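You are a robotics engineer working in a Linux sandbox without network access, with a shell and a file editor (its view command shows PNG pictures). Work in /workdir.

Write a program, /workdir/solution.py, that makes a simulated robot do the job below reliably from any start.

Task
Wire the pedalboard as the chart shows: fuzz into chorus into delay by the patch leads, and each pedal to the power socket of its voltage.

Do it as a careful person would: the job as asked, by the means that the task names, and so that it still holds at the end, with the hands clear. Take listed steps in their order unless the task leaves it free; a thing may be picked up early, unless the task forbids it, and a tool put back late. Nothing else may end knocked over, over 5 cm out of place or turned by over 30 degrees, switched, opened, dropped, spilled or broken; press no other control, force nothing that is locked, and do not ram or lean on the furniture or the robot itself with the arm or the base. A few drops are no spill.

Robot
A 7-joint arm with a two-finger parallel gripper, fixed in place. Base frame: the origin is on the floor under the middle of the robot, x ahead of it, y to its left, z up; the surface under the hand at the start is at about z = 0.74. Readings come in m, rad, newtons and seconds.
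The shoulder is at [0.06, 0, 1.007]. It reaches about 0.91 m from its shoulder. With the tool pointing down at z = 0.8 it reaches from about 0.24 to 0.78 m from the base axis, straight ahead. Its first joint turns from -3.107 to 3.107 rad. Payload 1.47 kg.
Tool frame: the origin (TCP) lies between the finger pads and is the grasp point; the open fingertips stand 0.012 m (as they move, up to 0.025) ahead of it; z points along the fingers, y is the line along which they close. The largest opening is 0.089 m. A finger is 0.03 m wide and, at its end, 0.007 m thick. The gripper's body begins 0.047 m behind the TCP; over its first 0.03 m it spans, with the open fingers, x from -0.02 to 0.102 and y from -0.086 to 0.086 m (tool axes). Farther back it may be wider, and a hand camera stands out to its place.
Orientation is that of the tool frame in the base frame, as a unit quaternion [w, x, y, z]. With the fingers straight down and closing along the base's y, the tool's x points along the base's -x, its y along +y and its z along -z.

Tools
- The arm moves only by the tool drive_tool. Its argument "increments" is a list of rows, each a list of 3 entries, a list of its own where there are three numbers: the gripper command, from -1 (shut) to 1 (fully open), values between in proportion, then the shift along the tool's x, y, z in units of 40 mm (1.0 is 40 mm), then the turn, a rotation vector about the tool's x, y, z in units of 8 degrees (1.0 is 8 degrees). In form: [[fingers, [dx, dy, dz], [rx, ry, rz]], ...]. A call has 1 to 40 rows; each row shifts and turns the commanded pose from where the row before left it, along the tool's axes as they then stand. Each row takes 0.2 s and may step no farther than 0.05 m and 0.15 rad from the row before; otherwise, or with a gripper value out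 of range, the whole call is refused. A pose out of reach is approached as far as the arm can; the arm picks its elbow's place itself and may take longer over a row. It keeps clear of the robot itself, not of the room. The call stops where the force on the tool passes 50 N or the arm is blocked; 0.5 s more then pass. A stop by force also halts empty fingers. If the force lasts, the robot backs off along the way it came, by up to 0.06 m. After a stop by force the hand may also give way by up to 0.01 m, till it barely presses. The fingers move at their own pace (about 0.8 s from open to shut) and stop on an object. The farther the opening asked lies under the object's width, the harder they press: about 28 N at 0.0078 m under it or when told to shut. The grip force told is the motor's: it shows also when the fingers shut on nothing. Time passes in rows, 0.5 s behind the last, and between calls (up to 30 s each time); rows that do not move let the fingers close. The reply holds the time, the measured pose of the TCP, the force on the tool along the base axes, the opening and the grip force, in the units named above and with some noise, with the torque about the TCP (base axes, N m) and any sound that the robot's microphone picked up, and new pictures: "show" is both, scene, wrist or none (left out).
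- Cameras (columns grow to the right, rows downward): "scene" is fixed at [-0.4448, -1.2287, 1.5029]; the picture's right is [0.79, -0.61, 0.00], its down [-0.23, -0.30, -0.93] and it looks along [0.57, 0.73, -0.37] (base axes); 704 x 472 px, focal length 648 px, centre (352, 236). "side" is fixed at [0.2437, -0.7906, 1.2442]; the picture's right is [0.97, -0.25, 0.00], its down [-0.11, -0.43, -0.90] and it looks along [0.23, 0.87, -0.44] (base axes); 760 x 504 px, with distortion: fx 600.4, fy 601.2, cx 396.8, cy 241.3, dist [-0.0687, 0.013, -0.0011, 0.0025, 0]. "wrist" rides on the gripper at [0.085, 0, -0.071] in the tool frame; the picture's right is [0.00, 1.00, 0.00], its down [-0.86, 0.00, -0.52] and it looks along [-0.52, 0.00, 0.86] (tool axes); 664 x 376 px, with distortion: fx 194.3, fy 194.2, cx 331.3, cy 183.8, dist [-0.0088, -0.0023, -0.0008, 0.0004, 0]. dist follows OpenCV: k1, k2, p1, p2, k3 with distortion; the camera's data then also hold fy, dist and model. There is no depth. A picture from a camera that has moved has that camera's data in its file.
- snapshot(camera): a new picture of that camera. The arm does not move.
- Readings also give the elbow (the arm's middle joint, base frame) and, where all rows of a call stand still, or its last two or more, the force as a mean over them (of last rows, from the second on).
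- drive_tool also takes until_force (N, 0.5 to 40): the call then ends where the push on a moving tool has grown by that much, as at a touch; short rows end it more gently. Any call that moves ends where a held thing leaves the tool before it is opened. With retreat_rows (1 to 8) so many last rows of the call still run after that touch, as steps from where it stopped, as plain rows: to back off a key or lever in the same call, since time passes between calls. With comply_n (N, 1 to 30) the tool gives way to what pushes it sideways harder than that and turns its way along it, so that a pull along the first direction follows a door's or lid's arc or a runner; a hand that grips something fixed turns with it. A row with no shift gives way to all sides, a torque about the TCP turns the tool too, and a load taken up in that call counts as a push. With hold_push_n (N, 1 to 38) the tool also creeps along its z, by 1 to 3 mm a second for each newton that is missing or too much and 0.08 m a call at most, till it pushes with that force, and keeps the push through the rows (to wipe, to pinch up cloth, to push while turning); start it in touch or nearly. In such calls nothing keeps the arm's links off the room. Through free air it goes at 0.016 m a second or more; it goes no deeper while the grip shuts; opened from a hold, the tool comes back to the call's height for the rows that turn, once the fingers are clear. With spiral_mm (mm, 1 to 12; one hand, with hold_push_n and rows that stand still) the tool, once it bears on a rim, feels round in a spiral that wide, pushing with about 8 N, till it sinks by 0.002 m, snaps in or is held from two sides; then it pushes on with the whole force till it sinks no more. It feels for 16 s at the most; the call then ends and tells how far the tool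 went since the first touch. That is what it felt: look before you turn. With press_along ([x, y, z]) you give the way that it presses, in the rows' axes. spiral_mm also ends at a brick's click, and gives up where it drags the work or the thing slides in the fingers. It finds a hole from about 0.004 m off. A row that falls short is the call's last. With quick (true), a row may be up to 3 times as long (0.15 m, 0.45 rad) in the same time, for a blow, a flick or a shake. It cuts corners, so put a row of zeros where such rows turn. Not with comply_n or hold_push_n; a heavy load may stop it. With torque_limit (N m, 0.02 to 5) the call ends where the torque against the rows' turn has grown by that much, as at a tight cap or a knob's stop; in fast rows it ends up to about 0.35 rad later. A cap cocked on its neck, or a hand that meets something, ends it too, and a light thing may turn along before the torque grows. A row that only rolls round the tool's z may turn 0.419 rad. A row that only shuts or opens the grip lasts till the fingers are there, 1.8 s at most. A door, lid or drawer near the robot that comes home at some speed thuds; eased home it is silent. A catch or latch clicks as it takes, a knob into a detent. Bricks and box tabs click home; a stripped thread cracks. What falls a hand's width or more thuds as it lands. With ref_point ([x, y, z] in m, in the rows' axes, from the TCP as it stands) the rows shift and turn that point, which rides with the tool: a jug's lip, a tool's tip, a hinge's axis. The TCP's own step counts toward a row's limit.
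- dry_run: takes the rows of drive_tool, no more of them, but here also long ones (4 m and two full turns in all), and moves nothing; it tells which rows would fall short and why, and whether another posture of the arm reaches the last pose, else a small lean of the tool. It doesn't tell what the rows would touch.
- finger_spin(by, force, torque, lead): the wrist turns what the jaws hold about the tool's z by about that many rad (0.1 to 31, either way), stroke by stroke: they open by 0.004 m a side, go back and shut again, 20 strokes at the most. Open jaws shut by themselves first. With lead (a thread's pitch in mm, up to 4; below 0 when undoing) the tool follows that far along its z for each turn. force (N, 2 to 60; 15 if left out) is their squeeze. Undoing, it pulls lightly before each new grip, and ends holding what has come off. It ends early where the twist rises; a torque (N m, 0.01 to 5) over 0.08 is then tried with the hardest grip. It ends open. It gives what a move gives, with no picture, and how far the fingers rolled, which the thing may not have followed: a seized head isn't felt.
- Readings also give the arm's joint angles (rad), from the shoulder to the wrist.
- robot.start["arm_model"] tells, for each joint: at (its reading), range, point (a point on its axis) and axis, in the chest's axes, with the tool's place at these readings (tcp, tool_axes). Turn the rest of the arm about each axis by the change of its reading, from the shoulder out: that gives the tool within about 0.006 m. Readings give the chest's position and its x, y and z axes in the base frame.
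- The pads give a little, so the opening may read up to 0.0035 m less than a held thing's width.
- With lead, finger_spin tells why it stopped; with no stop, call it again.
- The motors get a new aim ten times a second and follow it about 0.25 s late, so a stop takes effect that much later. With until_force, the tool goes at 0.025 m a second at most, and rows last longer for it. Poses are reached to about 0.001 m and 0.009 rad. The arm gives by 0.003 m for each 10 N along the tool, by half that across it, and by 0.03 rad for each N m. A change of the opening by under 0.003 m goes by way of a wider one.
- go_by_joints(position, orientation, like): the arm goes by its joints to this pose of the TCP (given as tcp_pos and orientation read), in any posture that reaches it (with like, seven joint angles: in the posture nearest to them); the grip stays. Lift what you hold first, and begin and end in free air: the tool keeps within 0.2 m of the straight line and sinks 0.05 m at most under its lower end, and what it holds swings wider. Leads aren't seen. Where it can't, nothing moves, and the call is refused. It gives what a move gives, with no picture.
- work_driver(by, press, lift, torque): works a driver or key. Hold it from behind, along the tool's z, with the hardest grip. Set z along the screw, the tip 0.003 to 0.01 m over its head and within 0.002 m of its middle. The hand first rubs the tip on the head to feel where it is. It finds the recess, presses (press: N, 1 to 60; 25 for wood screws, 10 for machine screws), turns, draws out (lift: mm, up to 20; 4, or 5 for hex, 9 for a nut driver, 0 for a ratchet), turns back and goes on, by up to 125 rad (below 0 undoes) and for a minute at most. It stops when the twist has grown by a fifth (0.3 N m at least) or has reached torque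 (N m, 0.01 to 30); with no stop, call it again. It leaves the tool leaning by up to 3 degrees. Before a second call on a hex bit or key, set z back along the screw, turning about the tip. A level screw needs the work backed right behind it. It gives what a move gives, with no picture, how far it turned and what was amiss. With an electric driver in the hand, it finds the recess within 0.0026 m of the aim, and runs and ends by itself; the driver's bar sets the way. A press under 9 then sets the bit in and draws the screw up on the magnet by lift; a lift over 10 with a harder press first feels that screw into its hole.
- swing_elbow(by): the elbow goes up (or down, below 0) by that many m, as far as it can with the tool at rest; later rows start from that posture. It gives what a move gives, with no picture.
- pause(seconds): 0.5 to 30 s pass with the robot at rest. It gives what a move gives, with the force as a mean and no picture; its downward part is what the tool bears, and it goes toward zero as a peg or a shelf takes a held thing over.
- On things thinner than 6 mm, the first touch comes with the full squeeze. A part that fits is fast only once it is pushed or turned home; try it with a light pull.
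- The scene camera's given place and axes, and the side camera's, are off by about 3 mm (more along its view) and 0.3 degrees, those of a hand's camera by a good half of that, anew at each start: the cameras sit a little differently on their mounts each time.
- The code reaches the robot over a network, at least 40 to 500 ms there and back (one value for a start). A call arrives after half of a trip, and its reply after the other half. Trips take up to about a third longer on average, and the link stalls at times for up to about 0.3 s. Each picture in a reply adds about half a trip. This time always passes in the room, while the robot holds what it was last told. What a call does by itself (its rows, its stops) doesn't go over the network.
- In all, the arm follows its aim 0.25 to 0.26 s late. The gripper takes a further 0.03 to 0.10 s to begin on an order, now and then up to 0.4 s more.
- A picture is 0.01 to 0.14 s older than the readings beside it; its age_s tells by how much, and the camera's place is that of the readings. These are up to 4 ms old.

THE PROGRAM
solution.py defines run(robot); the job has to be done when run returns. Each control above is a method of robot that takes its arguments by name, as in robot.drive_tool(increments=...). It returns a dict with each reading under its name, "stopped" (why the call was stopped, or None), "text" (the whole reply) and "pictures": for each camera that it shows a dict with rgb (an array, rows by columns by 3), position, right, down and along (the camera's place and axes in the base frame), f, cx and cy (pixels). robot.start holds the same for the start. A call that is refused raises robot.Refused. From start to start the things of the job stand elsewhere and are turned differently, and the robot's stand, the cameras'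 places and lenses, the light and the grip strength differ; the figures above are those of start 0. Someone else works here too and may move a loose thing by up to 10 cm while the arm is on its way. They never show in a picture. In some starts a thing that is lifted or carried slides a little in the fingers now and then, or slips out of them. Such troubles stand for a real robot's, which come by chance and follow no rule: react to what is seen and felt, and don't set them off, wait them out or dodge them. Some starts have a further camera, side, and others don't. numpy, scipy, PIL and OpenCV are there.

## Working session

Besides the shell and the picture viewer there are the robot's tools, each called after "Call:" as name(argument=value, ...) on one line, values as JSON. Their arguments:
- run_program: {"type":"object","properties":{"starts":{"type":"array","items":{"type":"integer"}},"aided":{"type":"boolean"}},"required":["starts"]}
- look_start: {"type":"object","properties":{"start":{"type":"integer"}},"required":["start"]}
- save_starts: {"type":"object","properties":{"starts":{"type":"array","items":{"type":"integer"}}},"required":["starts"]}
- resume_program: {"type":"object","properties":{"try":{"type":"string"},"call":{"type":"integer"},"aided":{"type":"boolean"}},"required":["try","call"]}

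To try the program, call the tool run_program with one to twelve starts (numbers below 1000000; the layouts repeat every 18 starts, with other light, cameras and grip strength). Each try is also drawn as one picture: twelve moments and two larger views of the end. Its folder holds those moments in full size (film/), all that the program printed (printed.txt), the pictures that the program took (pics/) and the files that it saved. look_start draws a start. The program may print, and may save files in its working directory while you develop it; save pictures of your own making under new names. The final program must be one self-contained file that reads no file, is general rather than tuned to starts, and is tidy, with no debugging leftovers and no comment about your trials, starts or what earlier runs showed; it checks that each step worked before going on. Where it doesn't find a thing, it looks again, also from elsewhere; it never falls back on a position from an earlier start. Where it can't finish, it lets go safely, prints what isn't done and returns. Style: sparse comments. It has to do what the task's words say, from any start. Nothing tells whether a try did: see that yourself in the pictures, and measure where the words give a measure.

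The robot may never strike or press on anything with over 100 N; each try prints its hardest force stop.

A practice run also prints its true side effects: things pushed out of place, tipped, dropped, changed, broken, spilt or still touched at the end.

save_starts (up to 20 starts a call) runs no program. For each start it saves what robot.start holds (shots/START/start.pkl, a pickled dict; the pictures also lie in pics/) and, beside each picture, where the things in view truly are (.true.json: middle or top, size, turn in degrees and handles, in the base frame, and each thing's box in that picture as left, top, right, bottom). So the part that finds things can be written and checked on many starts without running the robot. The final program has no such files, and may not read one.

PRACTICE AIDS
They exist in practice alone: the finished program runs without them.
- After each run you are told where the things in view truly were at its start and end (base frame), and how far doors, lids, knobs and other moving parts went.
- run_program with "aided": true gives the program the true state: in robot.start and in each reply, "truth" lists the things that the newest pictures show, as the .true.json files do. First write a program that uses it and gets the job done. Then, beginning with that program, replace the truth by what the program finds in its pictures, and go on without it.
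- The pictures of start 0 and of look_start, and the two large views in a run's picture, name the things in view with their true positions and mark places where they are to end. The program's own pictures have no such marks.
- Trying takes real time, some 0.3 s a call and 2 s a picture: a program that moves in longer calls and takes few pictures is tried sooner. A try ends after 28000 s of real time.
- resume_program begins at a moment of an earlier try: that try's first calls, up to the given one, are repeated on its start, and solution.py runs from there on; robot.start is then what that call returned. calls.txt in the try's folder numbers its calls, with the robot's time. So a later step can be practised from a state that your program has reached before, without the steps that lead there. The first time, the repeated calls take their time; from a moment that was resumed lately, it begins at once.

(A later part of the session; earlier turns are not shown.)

```bash
cd /workdir && cat src/e_job.py; cat solution_dev_stub.py; cat build.sh assemble.py n.sh
```

```text
class Job:
    TRAVEL = 0.115

    def __init__(self, robot):
        self.robot, self.hand = robot, Hand(robot)
        self.board = None
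        self.filled = {}
        self.places = {}
        self.doubtful = {}
        self.tested = set()
        self.tried = []
        self.shaken = False

    def pose(self, x, y, z, turn=0.0, pitch=0.0):
        return self.board.point([x, y, z]), attitude(self.board.heading + turn, pitch)

    def prepare(self, poses):
        left = np.clip(self.board.local(poses[0][0])[1], -0.15, 0.15)
        self.hand.prepare(poses, [self.board.point([-0.12, y, 0.24]) for y in (left, 0.0, -0.15)])

    def route(self, position, axes):
        """Poses that lead the empty hand to a pose, above the pedals and the leads."""
        level, here = self.board.origin[2] + self.TRAVEL, self.hand.position
        corners = [(np.r_[here[:2], level], self.hand.axes)] if here[2] < level - 0.005 else []
        corners += [(np.r_[position[:2], level], axes)] if position[2] < level - 0.005 else []
        return corners + [(position, axes)]

    def sight(self, *poses):
        view = self.hand.look(*poses)
        return Sight(view, self.board, self.hand.position, self.hand.axes, self.hand.reading['opening'])

    def sights_from(self, eyes):
        """Sights with the camera at these places in the board's axes, starting with the nearer end of the list."""
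        poses = []
        for x, y, z in eyes:
            eye = self.board.point([min(x, -0.045), y, z])
            tcp = within_reach(eye + 0.085 * unit(bearing(eye)) - 0.071 * UP)
            beyond = abs(self.board.local(tcp)[1]) - HALF_WIDTH
            tcp[2] += 0.035 * ramp(beyond, 0, 0.03)  # tall things may stand beside the board
            poses.append((tcp, attitude(bearing(tcp))))
        if np.linalg.norm(poses[-1][0] - self.hand.position) < np.linalg.norm(poses[0][0] - self.hand.position):
            poses.reverse()
        self.prepare(poses)
        self.hand.set_opening(0.02)
        return [self.sight(*self.route(*pose)) for pose in poses]

    # Finding the board

    def open_sockets(self):
        return [name for name in SOCKETS if name not in self.filled]

    def glance(self, place):
        """Rough pose of the board as seen from high up at that place, or None."""
        hand, position = self.hand, within_reach(place)
        pose = position, attitude(bearing(position), 0.45)
        hand.prepare([pose], [np.r_[position[:2], BENCH + 0.26]])
        hand.set_opening(0.02)
        raised = np.r_[hand.position[:2], max(hand.position[2], position[2] - 0.08)]
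        return spot_board([hand.look((raised, hand.axes), pose)])

    def measure_board(self, mount):
        """Fits the board, and the camera's mount if none is given, to the open sockets; tells whether they fit."""
        hand, names, lift = self.hand, self.open_sockets(), 0.02 * UP * bool(self.filled)
        stations = [(-0.12, 0.15, 0.11, 0, 0.3), (-0.12, -0.1, 0.11, -0.1, 0.3),
                    (-0.05, -0.17, 0.085, -0.1, 0), (-0.06, -0.05, 0.085, -0.7, 0), (-0.08, 0.05, 0.1, -0.6, 0.4),
                    (-0.06, 0.05, 0.085, 0.25, 0), (-0.05, 0.2, 0.085, 0, 0)]

        def poses():
            return [(within_reach(tcp) + lift, axes) for tcp, axes in (self.pose(*station) for station in stations)]

        self.prepare(poses())
        hand.set_opening(0.02)
        views = [hand.look(pose) for pose in poses()[:2]]
        self.board = match_sockets(views, self.board, names)
        if sum(len(sight_sockets(view, self.board, names, 0.005)) for view in views) < len(names) / 2:
            return False
        views += [hand.look(pose) for pose in poses()[2:]]
        fitted = hand.mount
        for reach in (0.005, 0.003, 0.002):
            sightings = [sight_sockets(View(view.picture, fitted), self.board, names, reach) for view in views]
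            if not any(sightings):
                return False
            self.board, fitted, misses = fit_board(views, sightings, self.board, mount)
        DEBUG['measure'] = np.sum(misses < 0.6), len(misses), len(names)
        if np.sum(misses < 0.6) < 1.5 * len(names):
            return False
        hand.mount = fitted
        return True

    def survey(self):
        """Finds the board and measures where it stands."""
        known, self.shaken = self.board, False
        guess = known or spot_board([View(picture) for picture in self.robot.start['pictures'].values()])
        for way in (0.0, 0.4, -0.3, 1.1, -1.0):
            try:
                guess = guess or self.glance(0.45 * unit(way) + (BENCH + 0.3) * UP)
                self.board = guess and self.glance(guess.point([-0.08, 0, 0.24]))
                if self.board and known:
                    self.board.origin[2] = known.origin[2]
                if self.board and self.measure_board(known and self.hand.mount):
                    return
            except Setback as setback:
                print(f'Looking for the board: {setback}')
                self.hand.let_go()
            guess = None
        self.board = known
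        if known is None:
            raise Setback('the pedalboard is not to be found')

    def follow_board(self, sights):
        """Corrects the board's pose for small slides; tells whether the empty sockets are where they should be."""
        sightings, expected = [], 0
        for sight in sights:
            free = sight.clear * (1 - np.max([sight.colours[c] for c in ('yellow', 'white')], 0))
            names = [name for name in self.open_sockets()
                     if abs(self.board.local(sight.view.origin)[1] - SOCKETS[name]) < 0.13
                     and sight.view.sample(cv2.erode(free, np.ones((7, 7))), self.board.socket(name)[None])[0] > 0.5]
            sightings.append(sight_sockets(sight.view, self.board, names, 0.004))
            expected += len(names)
        count = sum(map(len, sightings))
        DEBUG['follow'] = (count, expected)
        if count < (expected - 2) / 3:
            return False
        if count:
            self.board = fit_board([sight.view for sight in sights], sightings, self.board, self.hand.mount, 0.0004)[0]
        return True

    def sights_of_board(self, eyes):
        """Sights from these places, with the board found afresh if they show that it has moved."""
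        sights = self.sights_from(eyes)
        if self.follow_board(sights):
            return sights
        self.survey()
        return self.sights_from(eyes)

    # Finding the plugs

    def empty(self, lead):
        return [name for name in lead.sockets if name not in self.filled]

    def sweep(self, x, z):
        plan = Plan(self.board, self.sights_from([(x, y, z) for y in (-0.24, -0.08, 0.08, 0.24)]))
        for lead in filter(self.empty, CHART):
            for plug in plan.plugs(lead)[:1]:
                self.places[lead] = plug.middle
        return plan

    def close_look(self, place):
        x, y, _ = self.board.local(place)
        eyes = [(max(x - back, -0.26), y + aside, 0.195)
                for back, aside in ((0.2, -0.06), (0.095, -0.085), (0.035, 0), (0.095, 0.085), (0.2, 0.06))]
        sights = self.sights_of_board(eyes)
        return Plan(self.board, sights)

    def locate(self, lead):
        """A close plan of the loose plugs of a lead, and those plugs; if they are hidden, one of where they last were."""
        sweeps = [(-0.2, 0.24), (-0.1, 0.2), (-0.27, 0.22)]
        last = self.places.get(lead, self.board.socket(self.empty(lead)[0]))
        for attempt in range(7):
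            if lead in self.places:
                plan = self.close_look(self.places[lead])
                plugs = plan.plugs(lead)[:len(self.empty(lead))]
                place = self.places.pop(lead)
                near = [plug for plug in plugs if np.linalg.norm(plug.middle - place) < 0.07]
                if plugs:
                    self.places[lead] = np.mean([plug.middle for plug in near or plugs[:1]], 0)
                if near:
                    return plan, plugs
            elif sweeps:
                self.sweep(*sweeps.pop(0))
        self.places[lead] = last
        return self.close_look(last - 0.04 * unit(self.board.heading)), []

    # Handling

    def low_pose(self, spot, heading):
        return np.r_[spot[:2], self.board.origin[2] + GRIP_HEIGHT], attitude(heading)

    def grip_pose(self, grip, heading):
        """The hand leans with a plug whose tail is raised."""
        if not grip.on_body:
            return self.low_pose(grip.spot, heading)
        plug = grip.plug.grounded(self.board.origin[2])
        axes = attitude(heading, plug.rise * np.cos(heading - plug.heading))
        return plug.nose - grip.behind * plug.axis - (GRIP_HEIGHT - grip.radius) * axes[:, 2], axes

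    def socket_pose(self, lead, name, gap=0.0):
        return self.pose(-GRIP_BEHIND - gap, SOCKETS[name], SOCKET_HEIGHT + GRIP_HEIGHT - lead.radius)

    def poses_for(self, grip, heading, name):
        return [self.grip_pose(grip, heading)] + ([self.socket_pose(grip.plug.lead, name)] if name else [])

    def feasible(self, grip, heading, name):
        roomy = self.board.cramps(grip.spot, heading) == 0
        return roomy and any(self.hand.arm.postures(self.poses_for(grip, heading, name)))

    def holding(self, radius):
        opening = self.hand.reading['opening']
        return abs(opening - 2 * radius) < 0.0012 if radius > 0.004 else 0.0008 < opening < 0.009

    def least_skew(self, clutter, plug, name):
        """The least skew of the fingers on a plug with which it can go straight to that socket, or None."""
        lift = plug.nose[2] - plug.grounded(self.board.origin[2]).nose[2]
        if abs(lift) > 0.003 or not STEEPEST < plug.rise < 0.12:
            return None
        turn = wrap(self.board.heading - plug.heading)
        for skew in np.copysign(DEBUG.get('skews', [0.0, 0.15, 0.3, 0.45]), turn):
            if abs(turn - skew) < 2.6 and self.feasible(clutter.body_grip(plug, 0.0, skew), plug.heading + skew, name):
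                return skew
        return None

    def options(self, clutter, plugs):
        """Grips with their costs and the socket to go to; no socket where the plug has to be laid out afresh first."""
        lead, board = clutter.lead, self.board
        if not plugs:
            yield from ((grip.cost, grip, None) for grip in clutter.blind_grips(self.places[lead]))
            return
        free = sorted(self.empty(lead), key=SOCKETS.get)
        plugs = sorted(plugs, key=lambda plug: board.local(plug.middle)[1])
        if len(plugs) < len(free):
            free.sort(key=lambda name: np.linalg.norm(board.socket(name) - plugs[0].middle))
        for plug, name in zip(plugs, free):
            skew = self.least_skew(clutter, plug, name)
            covers = sum(ramp(abs(board.local(other.middle)[1] - SOCKETS[name]), 0.09, 0.02)
                         for other in plugs if other is not plug)
            if skew is not None:
                yield from ((grip.cost + 0.35 * covers, grip, name) for grip in
                            (clutter.body_grip(plug, extra, skew) for extra in (0.0, 0.004)))
            yield from ((grip.cost + (0.2 if skew is None else 0.45), grip, None) for grip in
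                        (clutter.body_grip(plug, extra) for extra in (0.0, 0.004, 0.011)))
            yield from ((grip.cost, grip, None) for grip in clutter.cable_grips(plug))

    def choose(self, clutter, plugs):
        """The most promising grip within reach, with the heading of the hand and the socket to go to."""
        def cost(option):
            return option[0] + 0.4 * sum(np.linalg.norm((option[1].spot - old.spot)[:2]) < 0.012 for old in self.tried)

        options = sorted(self.options(clutter, plugs), key=cost)
        DEBUG['options'] = options
        for _, grip, name in options:
            headings = [grip.heading] if name else [grip.heading, grip.heading + np.pi]
            if not grip.on_body and np.cos(grip.heading - self.board.heading) < -0.1:
                headings.reverse()
            for heading in headings:
                if self.feasible(grip, heading, name):
                    self.tried.append(grip)
                    return grip, heading, name
        raise Setback('there is nowhere to take hold of it')

    def take(self, plan, grip, heading):
        """Shuts the fingers on the grip; gives the plug's pose between them."""
        hand, plug, bench = self.hand, grip.plug, self.board.origin[2]
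        position, axes = self.grip_pose(grip, heading)
        hand.set_opening(2 * (grip.span + PLAY))
        sight = self.sight(*self.route(position - 0.07 * axes[:, 2] + 0.008 * unit(heading), axes))
        if grip.on_body:
            again = plug.fitted([sight], bench)
            DEBUG['again'] = again, again.likeness([sight])
            if again.likeness([sight]) < 0.4 or np.linalg.norm((again.nose - plug.nose)[:2]) > 0.005:
                raise Setback('the plug is not where it was')
            plug = plug.fitted(plan.sights + [sight], bench).grounded(bench)
            position, axes = self.grip_pose(grip._replace(plug=plug), heading + plug.heading - grip.plug.heading)
        back = -axes[:, 2]
        if hand.travel((position + 0.04 * back, axes), (position + 0.017 * back, axes), pace=0.005, until_force=4):
            hand.settle(position + 0.017 * back, axes, 0.001)
            hand.travel((position - 0.0006 * back * (not grip.on_body), axes), pace=0.003, until_force=4)
        if (hand.position - position) @ back > 0.006:
            raise Setback('the fingers do not get down to it')
        hand.fingers(0)
        if not self.holding(grip.radius):
            raise Setback('the fingers did not shut on it alone')
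        skew = (grip.heading - grip.plug.heading) * grip.on_body
        nose = position + spin(skew * UP) @ (plug.nose + 0.004 * abs(skew) * plug.axis - position)
        return Plug(plug.lead, nose, plug.heading + skew, plug.rise)

    def carry(self, grip, *poses):
        arrived = self.hand.travel(*poses, pace=0.005 if grip.on_body else 0.003, until_force=5)
        if not self.holding(grip.radius):
            self.places[grip.plug.lead] = np.r_[self.hand.position[:2], grip.spot[2]]
            raise Setback('it slipped from the fingers')
        return arrived

    def lay_out(self, clutter, grip, heading):
        """Takes the held lead to where its plug lies in the clear, and lets go."""
        hand, lead = self.hand, grip.plug.lead
        natural = wrap(bearing(grip.spot) - grip.plug.heading)
        most = np.inf if grip.on_body else 0.6 * (grip.behind < 0.1)
        turns = [0.0] + [turn for turn in natural * np.arange(1, 4) / 3
                         if abs(turn) < most and np.cos(heading + turn - self.board.heading) > 0]
        anchor = next((self.board.socket(name) for name in lead.sockets if name in self.filled), None)
        avoid = [old.spot for old in self.tried if old.on_body]
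        spot, turn = clutter.resting_place(grip, heading, turns, anchor, avoid)
        DEBUG['rest'] = spot, turn
        position, axes = self.low_pose(spot, heading + turn)
        level = position[2] + (0.055 if grip.on_body else 0.006)
        raised = np.r_[hand.position[:2], max(level, hand.position[2])]
        self.carry(grip, (raised, hand.axes), (np.r_[position[:2], level], axes))
        hand.travel((np.r_[hand.position[:2], position[2] + 0.001], hand.axes), pace=0.005, until_force=4)
        self.places[lead] = np.r_[hand.position[:2], grip.spot[2]] + spin(turn * UP) @ (grip.plug.middle - grip.spot)
        self.hand.let_go()

    def push(self, distance, axes, force):
        """Moves the hand slowly toward the sockets, or back, till it meets that force; tells whether it got all the way."""
        hand = self.hand
        return hand.travel((hand.position + distance * unit(self.board.heading), axes),
                           pace=max(0.0006, abs(distance) / 39), until_force=force)

    def seat(self, lead, name, tip):
        """Pushes the held plug in, feeling for the hole if it misses and rocking if it jams; gives the depth reached."""
        hand, board = self.hand, self.board
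        way = unit(board.heading)

        def offset():
            return (hand.position + hand.axes @ tip - board.socket(name)) @ board.axes

        def push(axes, force):
            self.push(lead.pin + 0.009 - offset()[0], axes, force)
            DEBUG['seat'].append(('push', offset(), np.arcsin(-axes[2, 0])))

        DEBUG['seat'] = []
        hand.snapped = False
        push(attitude(board.heading), 6)
        if not hand.snapped and offset()[0] < 0.0035:
            hand.drive(hand.rest(10), hold_push_n=9, spiral_mm=5, press_along=(hand.axes.T @ way).tolist())
            DEBUG['seat'].append(('spiral', offset(), np.arcsin(-hand.axes[2, 0])))
        if not hand.snapped and offset()[0] > 0.002:
            push(attitude(board.heading), 15)
        self.shaken = not hand.snapped
        for pitch in np.array([0.07, 0.14, -0.06, -0.13]) * (1 if offset()[2] > -0.001 else -1):
            if hand.snapped or not 0.003 < offset()[0] < WELL_IN:
                break
            axes = attitude(board.heading, pitch)
            pivot = hand.position + hand.axes @ tip - way * min(offset()[0], lead.pin) / 2
            hand.travel((pivot + axes @ hand.axes.T @ (hand.position - pivot), axes), pace=0.002)
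            push(axes, 15)
        return offset()[0]

    def withdraw(self, lead):
        """Draws the held plug gently back from the sockets; tells whether it came."""
        hand = self.hand
        if not self.push(-0.006, hand.axes, 6):
            return False
        short = self.board.local(hand.position)[0] + GRIP_BEHIND + lead.pin + 0.018
        return short < 0 or self.push(-short, hand.axes, 6)

    def plug_in(self, grip, plug, name):
        """Carries the held plug to the socket and seats it; tells whether it is in the socket."""
        hand, lead, board = self.hand, plug.lead, self.board
        tip = (plug.nose + lead.pin * plug.axis - hand.position) @ hand.axes * [1, 0, 1]
        tip = DEBUG.get('spoil', lambda tip: tip)(tip)
        DEBUG['tip'] = tip
        aside = np.copysign(0.04, board.local(hand.position)[1] - SOCKETS[name])
        raised = np.r_[hand.position[:2], board.origin[2] + 0.085]
        if not self.carry(grip, (raised, hand.axes), self.pose(tip[0] - 0.035, SOCKETS[name] + aside, 0.085)):
            return False
        if not self.follow_board([self.sight()]):
            return False
        way, axes = unit(self.board.heading), attitude(self.board.heading)
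        mouth = self.board.socket(name) - axes @ tip
        if not self.carry(grip, (mouth - 0.014 * way + 0.026 * UP, axes), (mouth - 0.01 * way, axes)):
            return False
        hand.settle(mouth - 0.006 * way, axes, 0.0008)
        depth = self.seat(lead, name, tip)
        if not hand.snapped:
            if not WELL_IN < depth < lead.pin and self.withdraw(lead):
                return False
            self.doubtful[name] = max(lead.pin - depth, 0.002)
        return True

    def advance(self, lead):
        """One step toward having this lead plugged in."""
        plan, plugs = self.locate(lead)
        clutter = Clutter(plan, lead, self.filled)
        grip, heading, name = self.choose(clutter, plugs)
        self.prepare(self.poses_for(grip, heading, name))
        plug = self.take(plan, grip, heading)
        firm = (plug.nose - self.hand.position) @ self.hand.axes[:, 2] < FINGER_REACH - 0.002
        if name and firm and self.plug_in(grip, plug, name):
            self.filled[name] = lead
            self.tried.clear()
            self.places[lead] = next((other.middle for other in plugs if other is not grip.plug), self.places[lead])
            self.hand.let_go(0.006)
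        else:
            self.lay_out(clutter, grip._replace(plug=plug), heading)

    # Checking

    def press_home(self, name):
        """Takes the plug in a socket afresh and pushes it; one that neither snaps in nor bears a light pull is put down."""
        hand, lead = self.hand, self.filled[name]
        gap = self.doubtful[name]
        position, axes = self.socket_pose(lead, name, gap + 0.003)
        self.prepare([(position, axes)])
        hand.set_opening(2 * (lead.radius + PLAY))
        hand.travel(*self.route(position + 0.04 * UP, axes))
        hand.settle(position + 0.04 * UP, axes, 0.001)
        if not hand.travel((position - 0.002 * UP, axes), pace=0.003, until_force=4):
            self.shaken, self.doubtful[name] = True, (gap + 0.005) % 0.02
            raise Setback('the fingers do not get down to the plug in the socket')
        hand.fingers(0)
        hand.snapped = False
        held = self.holding(lead.radius)
        if held:
            self.push(gap + 0.009, axes, 15)
            held = hand.snapped or not self.withdraw(lead)
            if not held:
                spot = self.board.point([-0.09, SOCKETS[name], 0])
                hand.travel(self.low_pose(spot, self.board.heading), pace=0.003, until_force=4)
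        self.hand.let_go(0.004)
        del self.doubtful[name]
        if held:
            self.tested.add(name)
        else:
            self.places[lead] = self.board.point([-0.07, SOCKETS[name], lead.radius])
            self.tested.discard(name)
            del self.filled[name]

    def inspect(self):
        """Casts doubt on the filled sockets in which the pictures do not show the right plug pushed home."""
        sights = self.sights_of_board([(-0.06, y, 0.19) for y in np.linspace(-0.24, 0.24, 6)])
        DEBUG['sights'] = sights
        for name, lead in self.filled.items():
            shown, gap = seating(lead, name, self.board, sights)
            if shown < 0.2 or name not in self.tested and (shown < 0.45 or gap > 0.0045):
                self.doubtful[name] = lead.pin / 3

    def attempt(self, task, step, *arguments):
        """Tells whether the step went through; if not, the hand lets go."""
        try:
            step(*arguments)
            return True
        except (Setback, self.robot.Refused) as setback:
            print(f'{task}: {setback}')
            self.hand.let_go()
            return False

    def wire(self, lead):
        for attempt in range(24):
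            if self.shaken:
                self.survey()
            doubts = [name for name in lead.sockets if name in self.doubtful]
            if doubts:
                self.attempt(f'Pressing home in {doubts[0]}', self.press_home, doubts[0])
            elif self.empty(lead):
                self.attempt(f'The {lead.colour} lead', self.advance, lead)
            else:
                break

    def work(self):
        self.survey()
        for turn in range(3):
            for lead in CHART:
                self.wire(lead)
            if self.attempt('Inspecting', self.inspect) and not self.doubtful and not any(map(self.empty, CHART)):
                break


def run(robot):
    job = Job(robot)
    try:
        try:
            job.work()
        finally:
            job.hand.let_go()
    except (Setback, Trapped, robot.Refused) as trouble:
        print(f'Giving up: {trouble}')
    for lead in CHART:
        for name in lead.sockets:
            if name not in job.filled or name in job.doubtful:
                print(f'Not done: the {lead.colour} lead is not known to be home in {name}')
import sys; sys.path.insert(0,'/workdir')
import dev3
run=dev3.quiet(dev3.run)
#!/bin/bash
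# dev build: parts + debugging hooks
cd /workdir; ( cat src/a_base.py; echo "DEBUG = {}"; echo; echo; cat src/[b-y]_*.py ) > core.py
import glob, re
text = ''
for path in sorted(glob.glob('src/[a-y]_*.py')):
    text += open(path).read().strip('\n') + '\n\n\n'
text = re.sub(r"DEBUG\.get\('\w+', (\[[^\]]*\]|[\d.]+)\)", r'\1', text)
text = text.replace('; plugs[-1].like = likeness', '')
text = ''.join(l for l in text.splitlines(True) if 'DEBUG' not in l and 'plug.like = ' not in l)
text = re.sub(r'\n\n\n(?=\s+\S)(?= )', '\n\n', text).rstrip('\n') + '\n'
compile(text, 'solution.py', 'exec')
open('final.py', 'w').write(text)
print(len(text.splitlines()), 'lines; longest', max(map(len, text.splitlines())))
#!/bin/bash
# condensed notes: n.sh RUN starts...
r=$1; shift
for s in "$@"; do echo "== $s"; grep -v "^ *[0-9]* \(yellow\|red\|white\|black\|blue\) \[\|seat True open [0-9. ]*z [-0-9.]* | p([-0-9,]*)\( [ps]([-0-9,]*)\(@-0.0[2-5]\)\?\)\?$\|   -> [a-z].*at [0-9]* [0-9]\|   sweep" runs/${r}_start$s/notes.txt | sed 's/np.int64//; s/ \[[-0-9., ]*\] ((/ ((/' | cut -c1-${W:-150}; done
```

```bash
cd /workdir && cp solution.py solution_v4_assembled.py && ./build.sh && cat dev3.py && cp solution_dev_stub.py solution.py
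```

```text
import pickle, time, traceback, functools, sys
import core
from core import *
from dev1 import Rec, axis_of
FRONT={'patch':0.006,'power':0.0135}
def truth(job,colour,n=1):
    out=[]
    for tag,r in reversed(job.robot.log):
        if r.get('pictures') and 'truth' in r:
            out+=[(np.array(t['centre'])+axis_of(t)*FRONT[t['name'].split()[1]],axis_of(t)) for t in r['truth'] if t['name'].startswith(colour) and 'plug' in t['name']]
            n-=1
            if n==0: break
    return out
def mm(x): return np.round(np.asarray(x)*1000,1).tolist()
def loc(job,p): return np.round(job.board.local(p)*1000).astype(int).tolist()
def P(job,*a): print('%5.0f'%job.hand.reading['time'],*a)
def hook(name,after=None,before=None):
    f=getattr(Job,name)
    @functools.wraps(f)
    def g(job,*a,**k):
        old=job.robot.tag; job.robot.tag=name if name not in('sight','carry') else old
        if before: before(job,*a)
        try: out=f(job,*a,**k)
        finally: job.robot.tag=old
        if after: after(job,out,*a)
        return out
    setattr(Job,name,g)
def note(j,**k): j.robot.log.append(('note',dict(k,board=(*j.board.origin,j.board.heading),mount=j.hand.mount,filled={a:v.colour for a,v in j.filled.items()})))
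def a_survey(j,o): P(j,'survey',j.board.origin.round(4),round(np.degrees(j.board.heading),2),mm(j.hand.mount),DEBUG.get('measure'))
def b_follow(j,s): j._b=j.board
def a_follow(j,o,s):
    d=j._b.local(j.board.origin); t=np.degrees(j.board.heading-j._b.heading)
    if not o or np.linalg.norm(d)>0.001 or abs(t)>0.25: P(j,'  follow',o,DEBUG['follow'],mm(d[:2]),round(t,2))
def a_locate(j,o,lead):
    T=truth(j,lead.colour,5)
    P(j,lead.colour,'; '.join('%s %d like %.2f err %s'%(loc(j,p.nose),np.degrees(wrap(p.heading-j.board.heading)),p.like,round(min([np.linalg.norm(p.nose-t[0]) for t in T]+[9])*1000,1) if T else '') for p in o[1]) or 'HIDDEN')
def a_choose(j,o,c,plugs):
    g,heading,name=o; best={}
    for cost,gr,n in DEBUG['options']:
        k=(plugs.index(gr.plug) if plugs else 0,'B' if gr.on_body else 'c'); best[k]=min(best.get(k,99),cost)
    P(j,'  ->',name or 'SHIFT',loc(j,g.spot)[:2],'at %d'%(g.behind*1000)+(' SKEW %.2f'%(g.heading-g.plug.heading) if g.on_body and g.heading!=g.plug.heading else ''),'%.2f'%g.cost,' '.join('%d%s:%.1f'%(*k,v) for k,v in sorted(best.items())))
    note(j,kind='choose',colour=c.lead.colour,spot=g.spot,heading=heading)
def a_take(j,o,plan,g,h): j._took='open %.1f z %.1f'%(j.hand.reading['opening']*1000,(j.hand.position[2]-j.board.origin[2]-FINGER_REACH)*1000)
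def a_sight(j,o,*a):
    h=j.hand
    if j.robot.tag=='plug_in':
        T=truth(j,j._lead.colour)
        note(j,kind='held',tip=DEBUG['tip'],colour=j._lead.colour)
        if T:
            n,ax=min(T,key=lambda t:np.linalg.norm(t[0]-h.position)); d=h.axes.T@(n+ax*j._lead.pin-h.position)-DEBUG['tip']; ax=h.axes.T@ax
            if np.abs(d).max()>0.002 or abs(ax[2])>0.05: P(j,'  IN-HAND off',mm(d),'axis',ax[1:].round(2).tolist())
def b_plug(j,grip,plug,name): j._lead=plug.lead
def a_seat(j,o,lead,name,tip): P(j,'  seat',j.hand.snapped,j._took,'|',' '.join('%s(%.0f,%.0f,%.0f)%s'%(k[0],*(d*1000),'@%.2f'%p if abs(p)>0.02 else '') for k,d,p in DEBUG['seat']))
def a_carry(j,o,*a):
    if not o: P(j,'  carry stopped',j.hand.reading['stopped'][11:50],loc(j,j.hand.position))
def a_lay(j,o,*a): P(j,'  laid',j._took,loc(j,DEBUG['rest'][0])[:2],round(np.degrees(DEBUG['rest'][1])))
def a_withdraw(j,o,*a): P(j,'  withdraw',o)
def a_press(j,o,name): P(j,'  PRESS',name,'filled',name in j.filled,'snap',j.hand.snapped)
def a_inspect(j,o):
    note(j,kind='inspect'); P(j,'inspect',sorted(j.doubtful),' '.join('%.0f/%.2f'%(g*1000,s) for g,s in DEBUG.get('gaps',{}).values()))
def a_sweep(j,o,*a): P(j,'  sweep',{l.colour:loc(j,p)[:2] for l,p in j.places.items() if j.empty(l)})
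hook('survey',a_survey); hook('measure_board',lambda j,o,m: o or P(j,'  measure failed',DEBUG.get('measure'))); hook('follow_board',a_follow,b_follow); hook('locate',a_locate); hook('choose',a_choose); hook('take',a_take); hook('sight',a_sight)
hook('plug_in',None,b_plug); hook('seat',a_seat); hook('carry',a_carry); hook('lay_out',a_lay); hook('inspect',a_inspect)
hook('withdraw',a_withdraw); hook('press_home',a_press); hook('sweep',a_sweep)
_lg=Hand.let_go
def lg(h,*a):
    old=h.robot.tag; h.robot.tag='let_go'; DEBUG['caught']=[]
    try: _lg(h,*a)
    finally:
        h.robot.tag=old; j=jobs[-1]
        if DEBUG['caught']: P(j,'  CAUGHT',' '.join('%s%s'%(loc(j,p),np.round(f@j.board.axes).astype(int).tolist()) for p,f in DEBUG['caught']).replace(', ',','))
Hand.let_go=lg
jobs=[]
_init=Job.__init__
def init(j,robot): _init(j,robot); jobs.append(j)
Job.__init__=init
def run(robot):
    robot=Rec(robot)
    try: core.run(robot)
    except Exception: traceback.print_exc(file=sys.stdout)
    finally:
        j=jobs[-1]
        pickle.dump(dict(log=robot.log,board=(*j.board.origin,j.board.heading),mount=j.hand.mount),open('log.pkl','wb'))
def quiet(run):
    def g(robot):
        import contextlib
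        with open('notes.txt','w',buffering=1) as f, contextlib.redirect_stdout(f): run(robot)
    return g
```

Call:
run_program(starts=[122,130,112,36,108,45], aided=true)

```text
start 122: the program ran to its end; ended at 721 s after 264 calls; force stops 0; side effects: none; picture: runs/023_start122/film.png
truly, at the start (base frame, m): yellow patch lead middle [0.168, 0.422, 0.743]; yellow patch plug middle [0.258, 0.513, 0.747], turned -57.0 degrees; yellow patch plug middle [0.287, 0.47, 0.747], turned -57.0 degrees; red patch lead middle [0.402, 0.293, 0.743]; red patch plug middle [0.454, 0.41, 0.747], turned -36.0 degrees; red patch plug middle [0.496, 0.38, 0.747], turned -36.0 degrees; black power lead middle [0.154, 0.548, 0.742]; black power plug middle [0.238, 0.628, 0.746], turned -59.0 degrees; black power plug middle [0.264, 0.584, 0.746], turned -59.0 degrees; white power lead middle [0.333, 0.366, 0.742]; white power plug middle [0.371, 0.476, 0.746], turned -32.0 degrees; white power plug middle [0.415, 0.448, 0.746], turned -32.0 degrees; blue power lead middle [0.508, 0.218, 0.742]; blue power plug middle [0.575, 0.312, 0.746], turned -48.0 degrees; blue power plug middle [0.609, 0.274, 0.746], turned -48.0 degrees; fuse middle [0.584, 0.062, 0.759], turned 135.0 degrees
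truly, at the end (base frame, m): yellow patch lead middle [0.325, 0.461, 0.76]; yellow patch plug middle [0.33, 0.614, 0.778], turned -44.0 degrees; yellow patch plug middle [0.477, 0.471, 0.778], turned -44.0 degrees; red patch lead middle [0.462, 0.314, 0.759]; red patch plug middle [0.527, 0.422, 0.778], turned -44.0 degrees; red patch plug middle [0.571, 0.381, 0.778], turned -44.0 degrees; black power lead middle [0.26, 0.518, 0.76]; black power plug middle [0.3, 0.633, 0.778], turned -44.0 degrees; black power plug middle [0.369, 0.565, 0.778], turned -44.0 degrees; white power lead middle [0.386, 0.397, 0.758]; white power plug middle [0.427, 0.51, 0.778], turned -44.0 degrees; white power plug middle [0.497, 0.442, 0.778], turned -44.0 degrees; blue power lead middle [0.434, 0.381, 0.768]; blue power plug middle [0.398, 0.536, 0.778], turned -43.0 degrees; blue power plug middle [0.591, 0.351, 0.778], turned -44.0 degrees; pedalboard middle [0.504, 0.549, 0.781], turned -44.0 degrees

start 130: the program ran to its end; ended at 1946 s after 632 calls; force stops 0; side effects: none; picture: runs/023_start130/film.png
truly, at the start (base frame, m): yellow patch lead middle [0.205, 0.375, 0.743]; yellow patch plug middle [0.256, 0.493, 0.747], turned -35.0 degrees; yellow patch plug middle [0.298, 0.463, 0.747], turned -35.0 degrees; red patch lead middle [0.247, 0.305, 0.743]; red patch plug middle [0.329, 0.404, 0.747], turned -52.0 degrees; red patch plug middle [0.361, 0.363, 0.747], turned -52.0 degrees; black power lead middle [0.156, 0.503, 0.742]; black power plug middle [0.223, 0.598, 0.746], turned -48.0 degrees; black power plug middle [0.257, 0.559, 0.746], turned -48.0 degrees; white power lead middle [0.314, 0.413, 0.743]; white power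 plug middle [0.377, 0.512, 0.746], turned -53.0 degrees; white power plug middle [0.408, 0.47, 0.746], turned -53.0 degrees; blue power lead middle [0.393, 0.334, 0.742]; blue power plug middle [0.484, 0.407, 0.746], turned -68.0 degrees; blue power plug middle [0.503, 0.359, 0.746], turned -68.0 degrees; fuse middle [0.584, 0.062, 0.759], turned 135.0 degrees
truly, at the end (base frame, m): yellow patch lead middle [0.331, 0.448, 0.76]; yellow patch plug middle [0.338, 0.601, 0.778], turned -44.0 degrees; yellow patch plug middle [0.484, 0.457, 0.778], turned -45.0 degrees; red patch lead middle [0.473, 0.296, 0.759]; red patch plug middle [0.534, 0.408, 0.778], turned -45.0 degrees; red patch plug middle [0.577, 0.366, 0.778], turned -45.0 degrees; black power lead middle [0.268, 0.505, 0.76]; black power plug middle [0.308, 0.62, 0.778], turned -45.0 degrees; black power plug middle [0.377, 0.552, 0.778], turned -45.0 degrees; white power lead middle [0.401, 0.392, 0.759]; white power plug middle [0.503, 0.426, 0.778], turned -45.0 degrees; white power plug middle [0.434, 0.496, 0.778], turned -44.0 degrees; blue power lead middle [0.441, 0.368, 0.766]; blue power plug middle [0.406, 0.524, 0.778], turned -44.0 degrees; blue power plug middle [0.597, 0.336, 0.778], turned -44.0 degrees; pedalboard middle [0.512, 0.535, 0.781], turned -45.0 degrees

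start 112: the program ran to its end; ended at 1696 s after 564 calls; force stops 0; side effects: none; picture: runs/023_start112/film.png
truly, at the start (base frame, m): yellow patch lead middle [0.205, 0.375, 0.743]; yellow patch plug middle [0.256, 0.493, 0.747], turned -35.0 degrees; yellow patch plug middle [0.298, 0.463, 0.747], turned -35.0 degrees; red patch lead middle [0.247, 0.305, 0.743]; red patch plug middle [0.329, 0.404, 0.747], turned -52.0 degrees; red patch plug middle [0.361, 0.363, 0.747], turned -52.0 degrees; black power lead middle [0.156, 0.503, 0.742]; black power plug middle [0.223, 0.598, 0.746], turned -48.0 degrees; black power plug middle [0.257, 0.559, 0.746], turned -48.0 degrees; white power lead middle [0.314, 0.413, 0.743]; white power plug middle [0.377, 0.512, 0.746], turned -53.0 degrees; white power plug middle [0.408, 0.47, 0.746], turned -53.0 degrees; blue power lead middle [0.393, 0.334, 0.742]; blue power plug middle [0.484, 0.407, 0.746], turned -68.0 degrees; blue power plug middle [0.503, 0.359, 0.746], turned -68.0 degrees; pedalboard middle [0.512, 0.534, 0.781], turned -45.0 degrees
truly, at the end (base frame, m): yellow patch lead middle [0.336, 0.444, 0.761]; yellow patch plug middle [0.338, 0.6, 0.778], turned -44.0 degrees; yellow patch plug middle [0.484, 0.457, 0.778], turned -44.0 degrees; red patch lead middle [0.482, 0.29, 0.759]; red patch plug middle [0.534, 0.408, 0.778], turned -44.0 degrees; red patch plug middle [0.577, 0.366, 0.778], turned -45.0 degrees; black power lead middle [0.268, 0.505, 0.761]; black power plug middle [0.308, 0.62, 0.778], turned -44.0 degrees; black power plug middle [0.377, 0.552, 0.778], turned -45.0 degrees; white power lead middle [0.381, 0.407, 0.758]; white power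 plug middle [0.434, 0.496, 0.778], turned -46.0 degrees; white power plug middle [0.503, 0.427, 0.778], turned -46.0 degrees; blue power lead middle [0.442, 0.368, 0.764]; blue power plug middle [0.405, 0.523, 0.779], turned -44.0 degrees; blue power plug middle [0.597, 0.336, 0.778], turned -45.0 degrees; tall valve middle [0.725, 0.204, 0.791], turned -20.0 degrees

start 36: the program ran to its end; ended at 786 s after 271 calls; force stops 0; side effects: none; picture: runs/023_start36/film.png
truly, at the start (base frame, m): yellow patch lead middle [0.376, 0.001, 0.743]; yellow patch plug middle [0.479, 0.079, 0.747], turned -65.0 degrees; yellow patch plug middle [0.501, 0.032, 0.747], turned -65.0 degrees; red patch lead middle [0.328, -0.113, 0.743]; red patch plug middle [0.457, -0.11, 0.747], turned -100.0 degrees; red patch plug middle [0.447, -0.161, 0.747], turned -100.0 degrees; black power lead middle [0.4, 0.16, 0.742]; black power plug middle [0.502, 0.214, 0.746], turned -75.0 degrees; black power plug middle [0.515, 0.164, 0.746], turned -75.0 degrees; white power lead middle [0.426, -0.101, 0.743]; white power plug middle [0.53, -0.051, 0.746], turned -81.0 degrees; white power plug middle [0.538, -0.102, 0.746], turned -81.0 degrees; blue power lead middle [0.399, -0.224, 0.742]; blue power plug middle [0.505, -0.269, 0.746], turned -126.0 degrees; blue power plug middle [0.474, -0.311, 0.746], turned -126.0 degrees; fuse middle [0.357, -0.469, 0.759], turned 90.0 degrees
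truly, at the end (base frame, m): yellow patch lead middle [0.472, 0.017, 0.765]; yellow patch plug middle [0.574, 0.145, 0.778], turned -90.0 degrees; yellow patch plug middle [0.573, -0.06, 0.778], turned -91.0 degrees; red patch lead middle [0.45, -0.146, 0.76]; red patch plug middle [0.572, -0.13, 0.778], turned -90.0 degrees; red patch plug middle [0.572, -0.19, 0.778], turned -91.0 degrees; black power lead middle [0.456, 0.133, 0.761]; black power plug middle [0.566, 0.18, 0.778], turned -90.0 degrees; black power plug middle [0.566, 0.083, 0.778], turned -90.0 degrees; white power lead middle [0.458, -0.061, 0.76]; white power plug middle [0.566, 0.003, 0.778], turned -90.0 degrees; white power plug middle [0.564, -0.095, 0.778], turned -90.0 degrees; blue power lead middle [0.478, -0.09, 0.77]; blue power plug middle [0.566, 0.043, 0.778], turned -90.0 degrees; blue power plug middle [0.564, -0.225, 0.779], turned -91.0 degrees; string nut middle [0.627, 0.455, 0.753], turned 0.0 degrees

start 108: the program ran to its end; ended at 1000 s after 356 calls; force stops 0; side effects: none; picture: runs/023_start108/film.png
truly, at the start (base frame, m): yellow patch lead middle [0.376, 0.001, 0.743]; yellow patch plug middle [0.479, 0.079, 0.747], turned -64.0 degrees; yellow patch plug middle [0.501, 0.032, 0.747], turned -64.0 degrees; red patch lead middle [0.328, -0.113, 0.743]; red patch plug middle [0.457, -0.109, 0.747], turned -100.0 degrees; red patch plug middle [0.448, -0.161, 0.747], turned -100.0 degrees; black power lead middle [0.4, 0.16, 0.742]; black power plug middle [0.502, 0.214, 0.746], turned -75.0 degrees; black power plug middle [0.515, 0.164, 0.746], turned -75.0 degrees; white power lead middle [0.426, -0.101, 0.743]; white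 power plug middle [0.53, -0.05, 0.746], turned -81.0 degrees; white power plug middle [0.538, -0.102, 0.746], turned -81.0 degrees; blue power lead middle [0.399, -0.224, 0.742]; blue power plug middle [0.505, -0.269, 0.746], turned -126.0 degrees; blue power plug middle [0.474, -0.311, 0.746], turned -126.0 degrees; pickup ring middle [0.422, 0.487, 0.746], turned -87.0 degrees
truly, at the end (base frame, m): yellow patch lead middle [0.46, 0.044, 0.759]; yellow patch plug middle [0.574, 0.145, 0.778], turned -90.0 degrees; yellow patch plug middle [0.573, -0.06, 0.778], turned -91.0 degrees; red patch lead middle [0.448, -0.158, 0.76]; red patch plug middle [0.573, -0.13, 0.778], turned -90.0 degrees; red patch plug middle [0.572, -0.19, 0.778], turned -90.0 degrees; black power lead middle [0.458, 0.126, 0.76]; black power plug middle [0.567, 0.18, 0.778], turned -90.0 degrees; black power plug middle [0.567, 0.083, 0.778], turned -90.0 degrees; white power lead middle [0.457, -0.051, 0.758]; white power plug middle [0.565, 0.003, 0.778], turned -90.0 degrees; white power plug middle [0.565, -0.095, 0.778], turned -91.0 degrees; blue power lead middle [0.479, -0.09, 0.764]; blue power plug middle [0.566, 0.043, 0.778], turned -90.0 degrees; blue power plug middle [0.563, -0.225, 0.778], turned -91.0 degrees; string nut middle [0.627, 0.455, 0.753], turned 0.0 degrees

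start 45: the program ran to its end; ended at 881 s after 309 calls; force stops 0; side effects: none; picture: runs/023_start45/film.png
truly, at the start (base frame, m): yellow patch lead middle [0.214, 0.295, 0.743]; yellow patch plug middle [0.301, 0.39, 0.747], turned -56.0 degrees; yellow patch plug middle [0.332, 0.348, 0.747], turned -51.0 degrees; red patch lead middle [0.313, 0.22, 0.743]; red patch plug middle [0.418, 0.294, 0.747], turned -66.0 degrees; red patch plug middle [0.439, 0.246, 0.747], turned -66.0 degrees; black power lead middle [0.206, 0.441, 0.742]; black power plug middle [0.223, 0.556, 0.746], turned -21.0 degrees; black power plug middle [0.271, 0.537, 0.746], turned -21.0 degrees; white power lead middle [0.294, 0.366, 0.742]; white power plug middle [0.351, 0.467, 0.746], turned -43.0 degrees; white power plug middle [0.389, 0.432, 0.746], turned -42.0 degrees; blue power lead middle [0.499, 0.124, 0.742]; blue power plug middle [0.541, 0.231, 0.746], turned -34.0 degrees; blue power plug middle [0.584, 0.202, 0.746], turned -34.0 degrees; pickup ring middle [-0.046, 0.713, 0.746], turned -42.0 degrees
truly, at the end (base frame, m): yellow patch lead middle [0.31, 0.412, 0.761]; yellow patch plug middle [0.315, 0.567, 0.778], turned -45.0 degrees; yellow patch plug middle [0.46, 0.422, 0.778], turned -45.0 degrees; red patch lead middle [0.441, 0.266, 0.759]; red patch plug middle [0.509, 0.373, 0.778], turned -45.0 degrees; red patch plug middle [0.551, 0.33, 0.778], turned -45.0 degrees; black power lead middle [0.246, 0.472, 0.762]; black power plug middle [0.285, 0.587, 0.778], turned -45.0 degrees; black power plug middle [0.353, 0.518, 0.778], turned -45.0 degrees; white power lead middle [0.355, 0.369, 0.76]; white power plug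 middle [0.409, 0.461, 0.778], turned -45.0 degrees; white power plug middle [0.478, 0.392, 0.778], turned -47.0 degrees; blue power lead middle [0.414, 0.334, 0.768]; blue power plug middle [0.382, 0.49, 0.778], turned -45.0 degrees; blue power plug middle [0.571, 0.3, 0.778], turned -45.0 degrees; string nut middle [0.122, 0.836, 0.753], turned 45.0 degrees
```

```bash
cd /workdir && cp solution_v4_assembled.py solution.py && W=140 ./n.sh 023 122 130 112
```

```text
== 122
   26 survey [0.4541 0.5003 0.7398] 45.88 ((52), 55, 12)
  112   -> fuzz OUT [-126, 141] at 24 SKEW -0.15 0.10 0B:0.1 0c:0.6
  339   -> SHIFT [-144, -23] at 100 0.64 0B:1.3 0c:0.6
  370   laid open 2.8 z 0.6 [-194, -93] 0
  379   -> SHIFT [-138, -84] at 48 0.49 0B:1.3 0c:0.5
  407   laid open 2.6 z 2.1 [-198, -64] 2
  713 inspect [] -1/0.86 0/0.85 -1/0.87 0/0.88 -1/0.82 -1/0.81 -1/0.74 -1/0.69 2/0.86 2/0.88
== 130
   30 survey [0.4611 0.4866 0.7404] 45.5 ((53), 54, 12)
  139   IN-HAND off [-7.5, 0.7, -4.7] axis [0.02, -0.07]
  166   seat True open 14.0 z 2.2 | p(-7,1,-0) s(11,-0,-4)@-0.05 p(13,-0,-4) p(23,0,-5)@-0.07
  200 survey [0.4611 0.4866 0.7404] 45.51 ((43), 46, 10)
  214   -> SHIFT [-257, -3] at 106 0.64 0B:1.7 0c:0.6 1B:3.6 1c:0.7
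  245   laid open 3.3 z 1.3 [-257, -73] 0
  255   -> SHIFT [-261, -64] at 110 0.71 0B:2.0 0c:0.7 1B:4.5 1c:0.8
  292   laid open 4.1 z 0.2 [-271, -154] 0
  370   -> SHIFT [-241, -95] at 182 0.95 0B:3.2 0c:1.0
The red lead: the fingers did not shut on it alone
  424   -> SHIFT [-232, -108] at 186 1.14 0B:3.3 0c:1.1
  467   laid open 3.7 z 1.1 [-222, -188] 0
  478   -> SHIFT [-206, -116] at 114 0.67 0B:2.7 0c:0.7
  516   laid open 3.5 z -0.2 [-166, -186] 0
  535   -> SHIFT [-161, -133] at 62 0.51 0B:3.1 0c:0.5
  577   laid open 3.5 z 0.5 [-151, -203] 0
  597   -> SHIFT [-155, -197] at 62 0.51 0B:3.4 0c:0.5
  644   laid open 4.0 z 1.3 [-235, -237] 0
  731   seat False open 13.9 z 0.7 | p(-45,-35,31) s(-39,-36,32)@0.02
  734   withdraw True
  747   laid open 13.9 z 0.7 [-220, -193] -150
  777 survey [0.461  0.4866 0.7404] 45.48 ((41), 44, 9)
  791   -> SHIFT [-195, -208] at 154 0.79 0B:1.6 0c:0.8
  830   laid open 3.8 z 1.8 [-175, -258] 0
  851   -> SHIFT [-164, -208] at 106 0.64 0B:3.0 0c:0.6
  893   laid open 3.5 z 0.8 [-154, -268] 0
  905   -> SHIFT [-163, -220] at 94 0.61 0B:2.1 0c:0.5
  940   laid open 4.0 z -0.2 [-193, -260] -28
  959   -> SHIFT [-177, -214] at 62 0.51 0B:1.5 0c:0.5
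 1004   laid open 3.4 z 0.6 [-167, -254] -26
 1028   -> SHIFT [-187, -224] at 110 0.69 0B:2.8 0c:0.5
 1062   laid open 3.4 z 1.1 [-147, -264] 0
 1074   -> SHIFT [-174, -226] at 106 0.64 0B:2.1 0c:0.6
 1107   laid open 3.9 z 0.6 [-144, -266] 0
 1119   -> SHIFT [-153, -185] at 74 0.55 0B:0.7 0c:0.6
 1153   laid open 3.5 z 1.2 [-213, -255] 0
 1172   -> SHIFT [-202, -220] at 54 0.49 0B:0.7 0c:0.5
 1218   laid open 6.4 z 1.0 [-162, -260] -34
 1229   -> SHIFT [-168, -237] at 78 0.56 0B:1.5 0c:0.5
 1270   laid open 3.5 z 1.0 [-128, -277] 0
 1364   -> SHIFT [-105, -75] at 64 0.66 0B:1.5 0c:1.0 1B:2.9 1c:0.7
 1411   laid open 2.9 z 3.0 [-165, 25] 0
 1430   -> SHIFT [-191, 25] at 72 0.56 0B:1.3 0c:0.6 1B:1.6 1c:0.6
 1467   laid open 2.5 z 0.7 [-261, -45] 0
 1751   -> SHIFT [-205, -98] at 180 0.92 0B:2.7 0c:0.9 1B:4.2 1c:1.4
 1791   laid open 2.1 z 0.6 [-275, -128] 0
 1937 inspect [] -1/0.76 -1/0.78 -1/0.86 -1/0.87 0/0.82 -1/0.82 0/0.79 -1/0.69 0/0.85 2/0.88
== 112
   26 survey [0.4619 0.4871 0.7398] 45.48 ((50), 52, 12)
  141   IN-HAND off [-7.1, -0.0, -0.4] axis [-0.01, -0.0]
  176   -> SHIFT [-261, -3] at 110 0.65 0B:1.8 0c:0.7 1B:3.8 1c:0.7
  213   laid open 4.1 z 0.5 [-261, -73] 0
  222   -> SHIFT [-205, -52] at 54 0.55 0B:1.9 0c:0.5 1B:4.8 1c:0.9
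  257   laid open 6.6 z 0.4 [-205, -152] 0
  339   -> SHIFT [-236, -97] at 182 0.98 0B:3.2 0c:1.0
  383   laid open 3.7 z 1.2 [-226, -177] 0
  394   -> SHIFT [-220, -134] at 134 0.87 0B:3.0 0c:0.9
  432   laid open 3.6 z 0.1 [-180, -194] 0
  451   -> SHIFT [-180, -168] at 106 0.64 0B:3.7 0c:0.6
  492   laid open 3.4 z 0.5 [-140, -228] 0
  511   -> SHIFT [-156, -176] at 62 0.52 0B:5.1 0c:0.5
  555   laid open 3.0 z 0.3 [-176, -256] -26
  566   -> SHIFT [-177, -196] at 54 0.49 0B:2.5 0c:0.5
  600   laid open 6.0 z 0.7 [-157, -256] -26
  611   -> SHIFT [-166, -219] at 54 0.49 0B:0.9 0c:0.5
  647   laid open 6.0 z 1.7 [-146, -259] -29
  670   -> SHIFT [-162, -194] at 54 0.49 0B:1.8 0c:0.5
  701   laid open 6.0 z 1.0 [-152, -244] -24
  712   -> SHIFT [-172, -208] at 70 0.53 0B:2.2 0c:0.5
  748   laid open 3.6 z 0.6 [-192, -268] -26
  770   -> SHIFT [-218, -240] at 74 0.55 0B:0.6 0c:0.6
  809   laid open 4.1 z 1.1 [-178, -290] 0
  819   -> SHIFT [-176, -298] at 82 0.57 0B:0.8 0c:0.6
  854   laid open 3.9 z 0.6 [-136, -228] 0
  864   -> SHIFT [-180, -222] at 70 0.53 0B:0.2 0c:0.5
  907   laid open 3.7 z 0.9 [-140, -252] -34
 1069   -> SHIFT [-108, -46] at 84 0.59 0B:0.7 0c:0.6
 1117   laid open 3.1 z 0.6 [-218, 34] 0
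 1135   -> SHIFT [-190, 16] at 80 0.58 0B:1.5 0c:0.6
 1175   laid open 3.2 z 0.8 [-180, -84] -30
 1186   -> SHIFT [-197, -79] at 108 0.80 0B:2.0 0c:0.8
 1216   laid open 2.6 z 0.9 [-227, -29] 0
 1226   -> SHIFT [-199, -29] at 84 0.70 0B:1.5 0c:0.7
 1261   laid open 3.1 z 0.1 [-209, 71] 14
 1270   -> SHIFT [-242, 98] at 160 0.86 0B:3.8 0c:0.9
 1304   laid open 2.8 z 0.8 [-202, 178] 0
 1522   -> SHIFT [-129, -76] at 48 0.49 0B:0.9 0c:0.5 1B:2.9 1c:0.9
 1555   laid open 6.5 z 1.0 [-179, -36] 15
 1687 inspect [] -1/0.83 -1/0.86 -1/0.87 0/0.88 -1/0.68 1/0.68 0/0.77 -4/0.66 2/0.86 1/0.87
```

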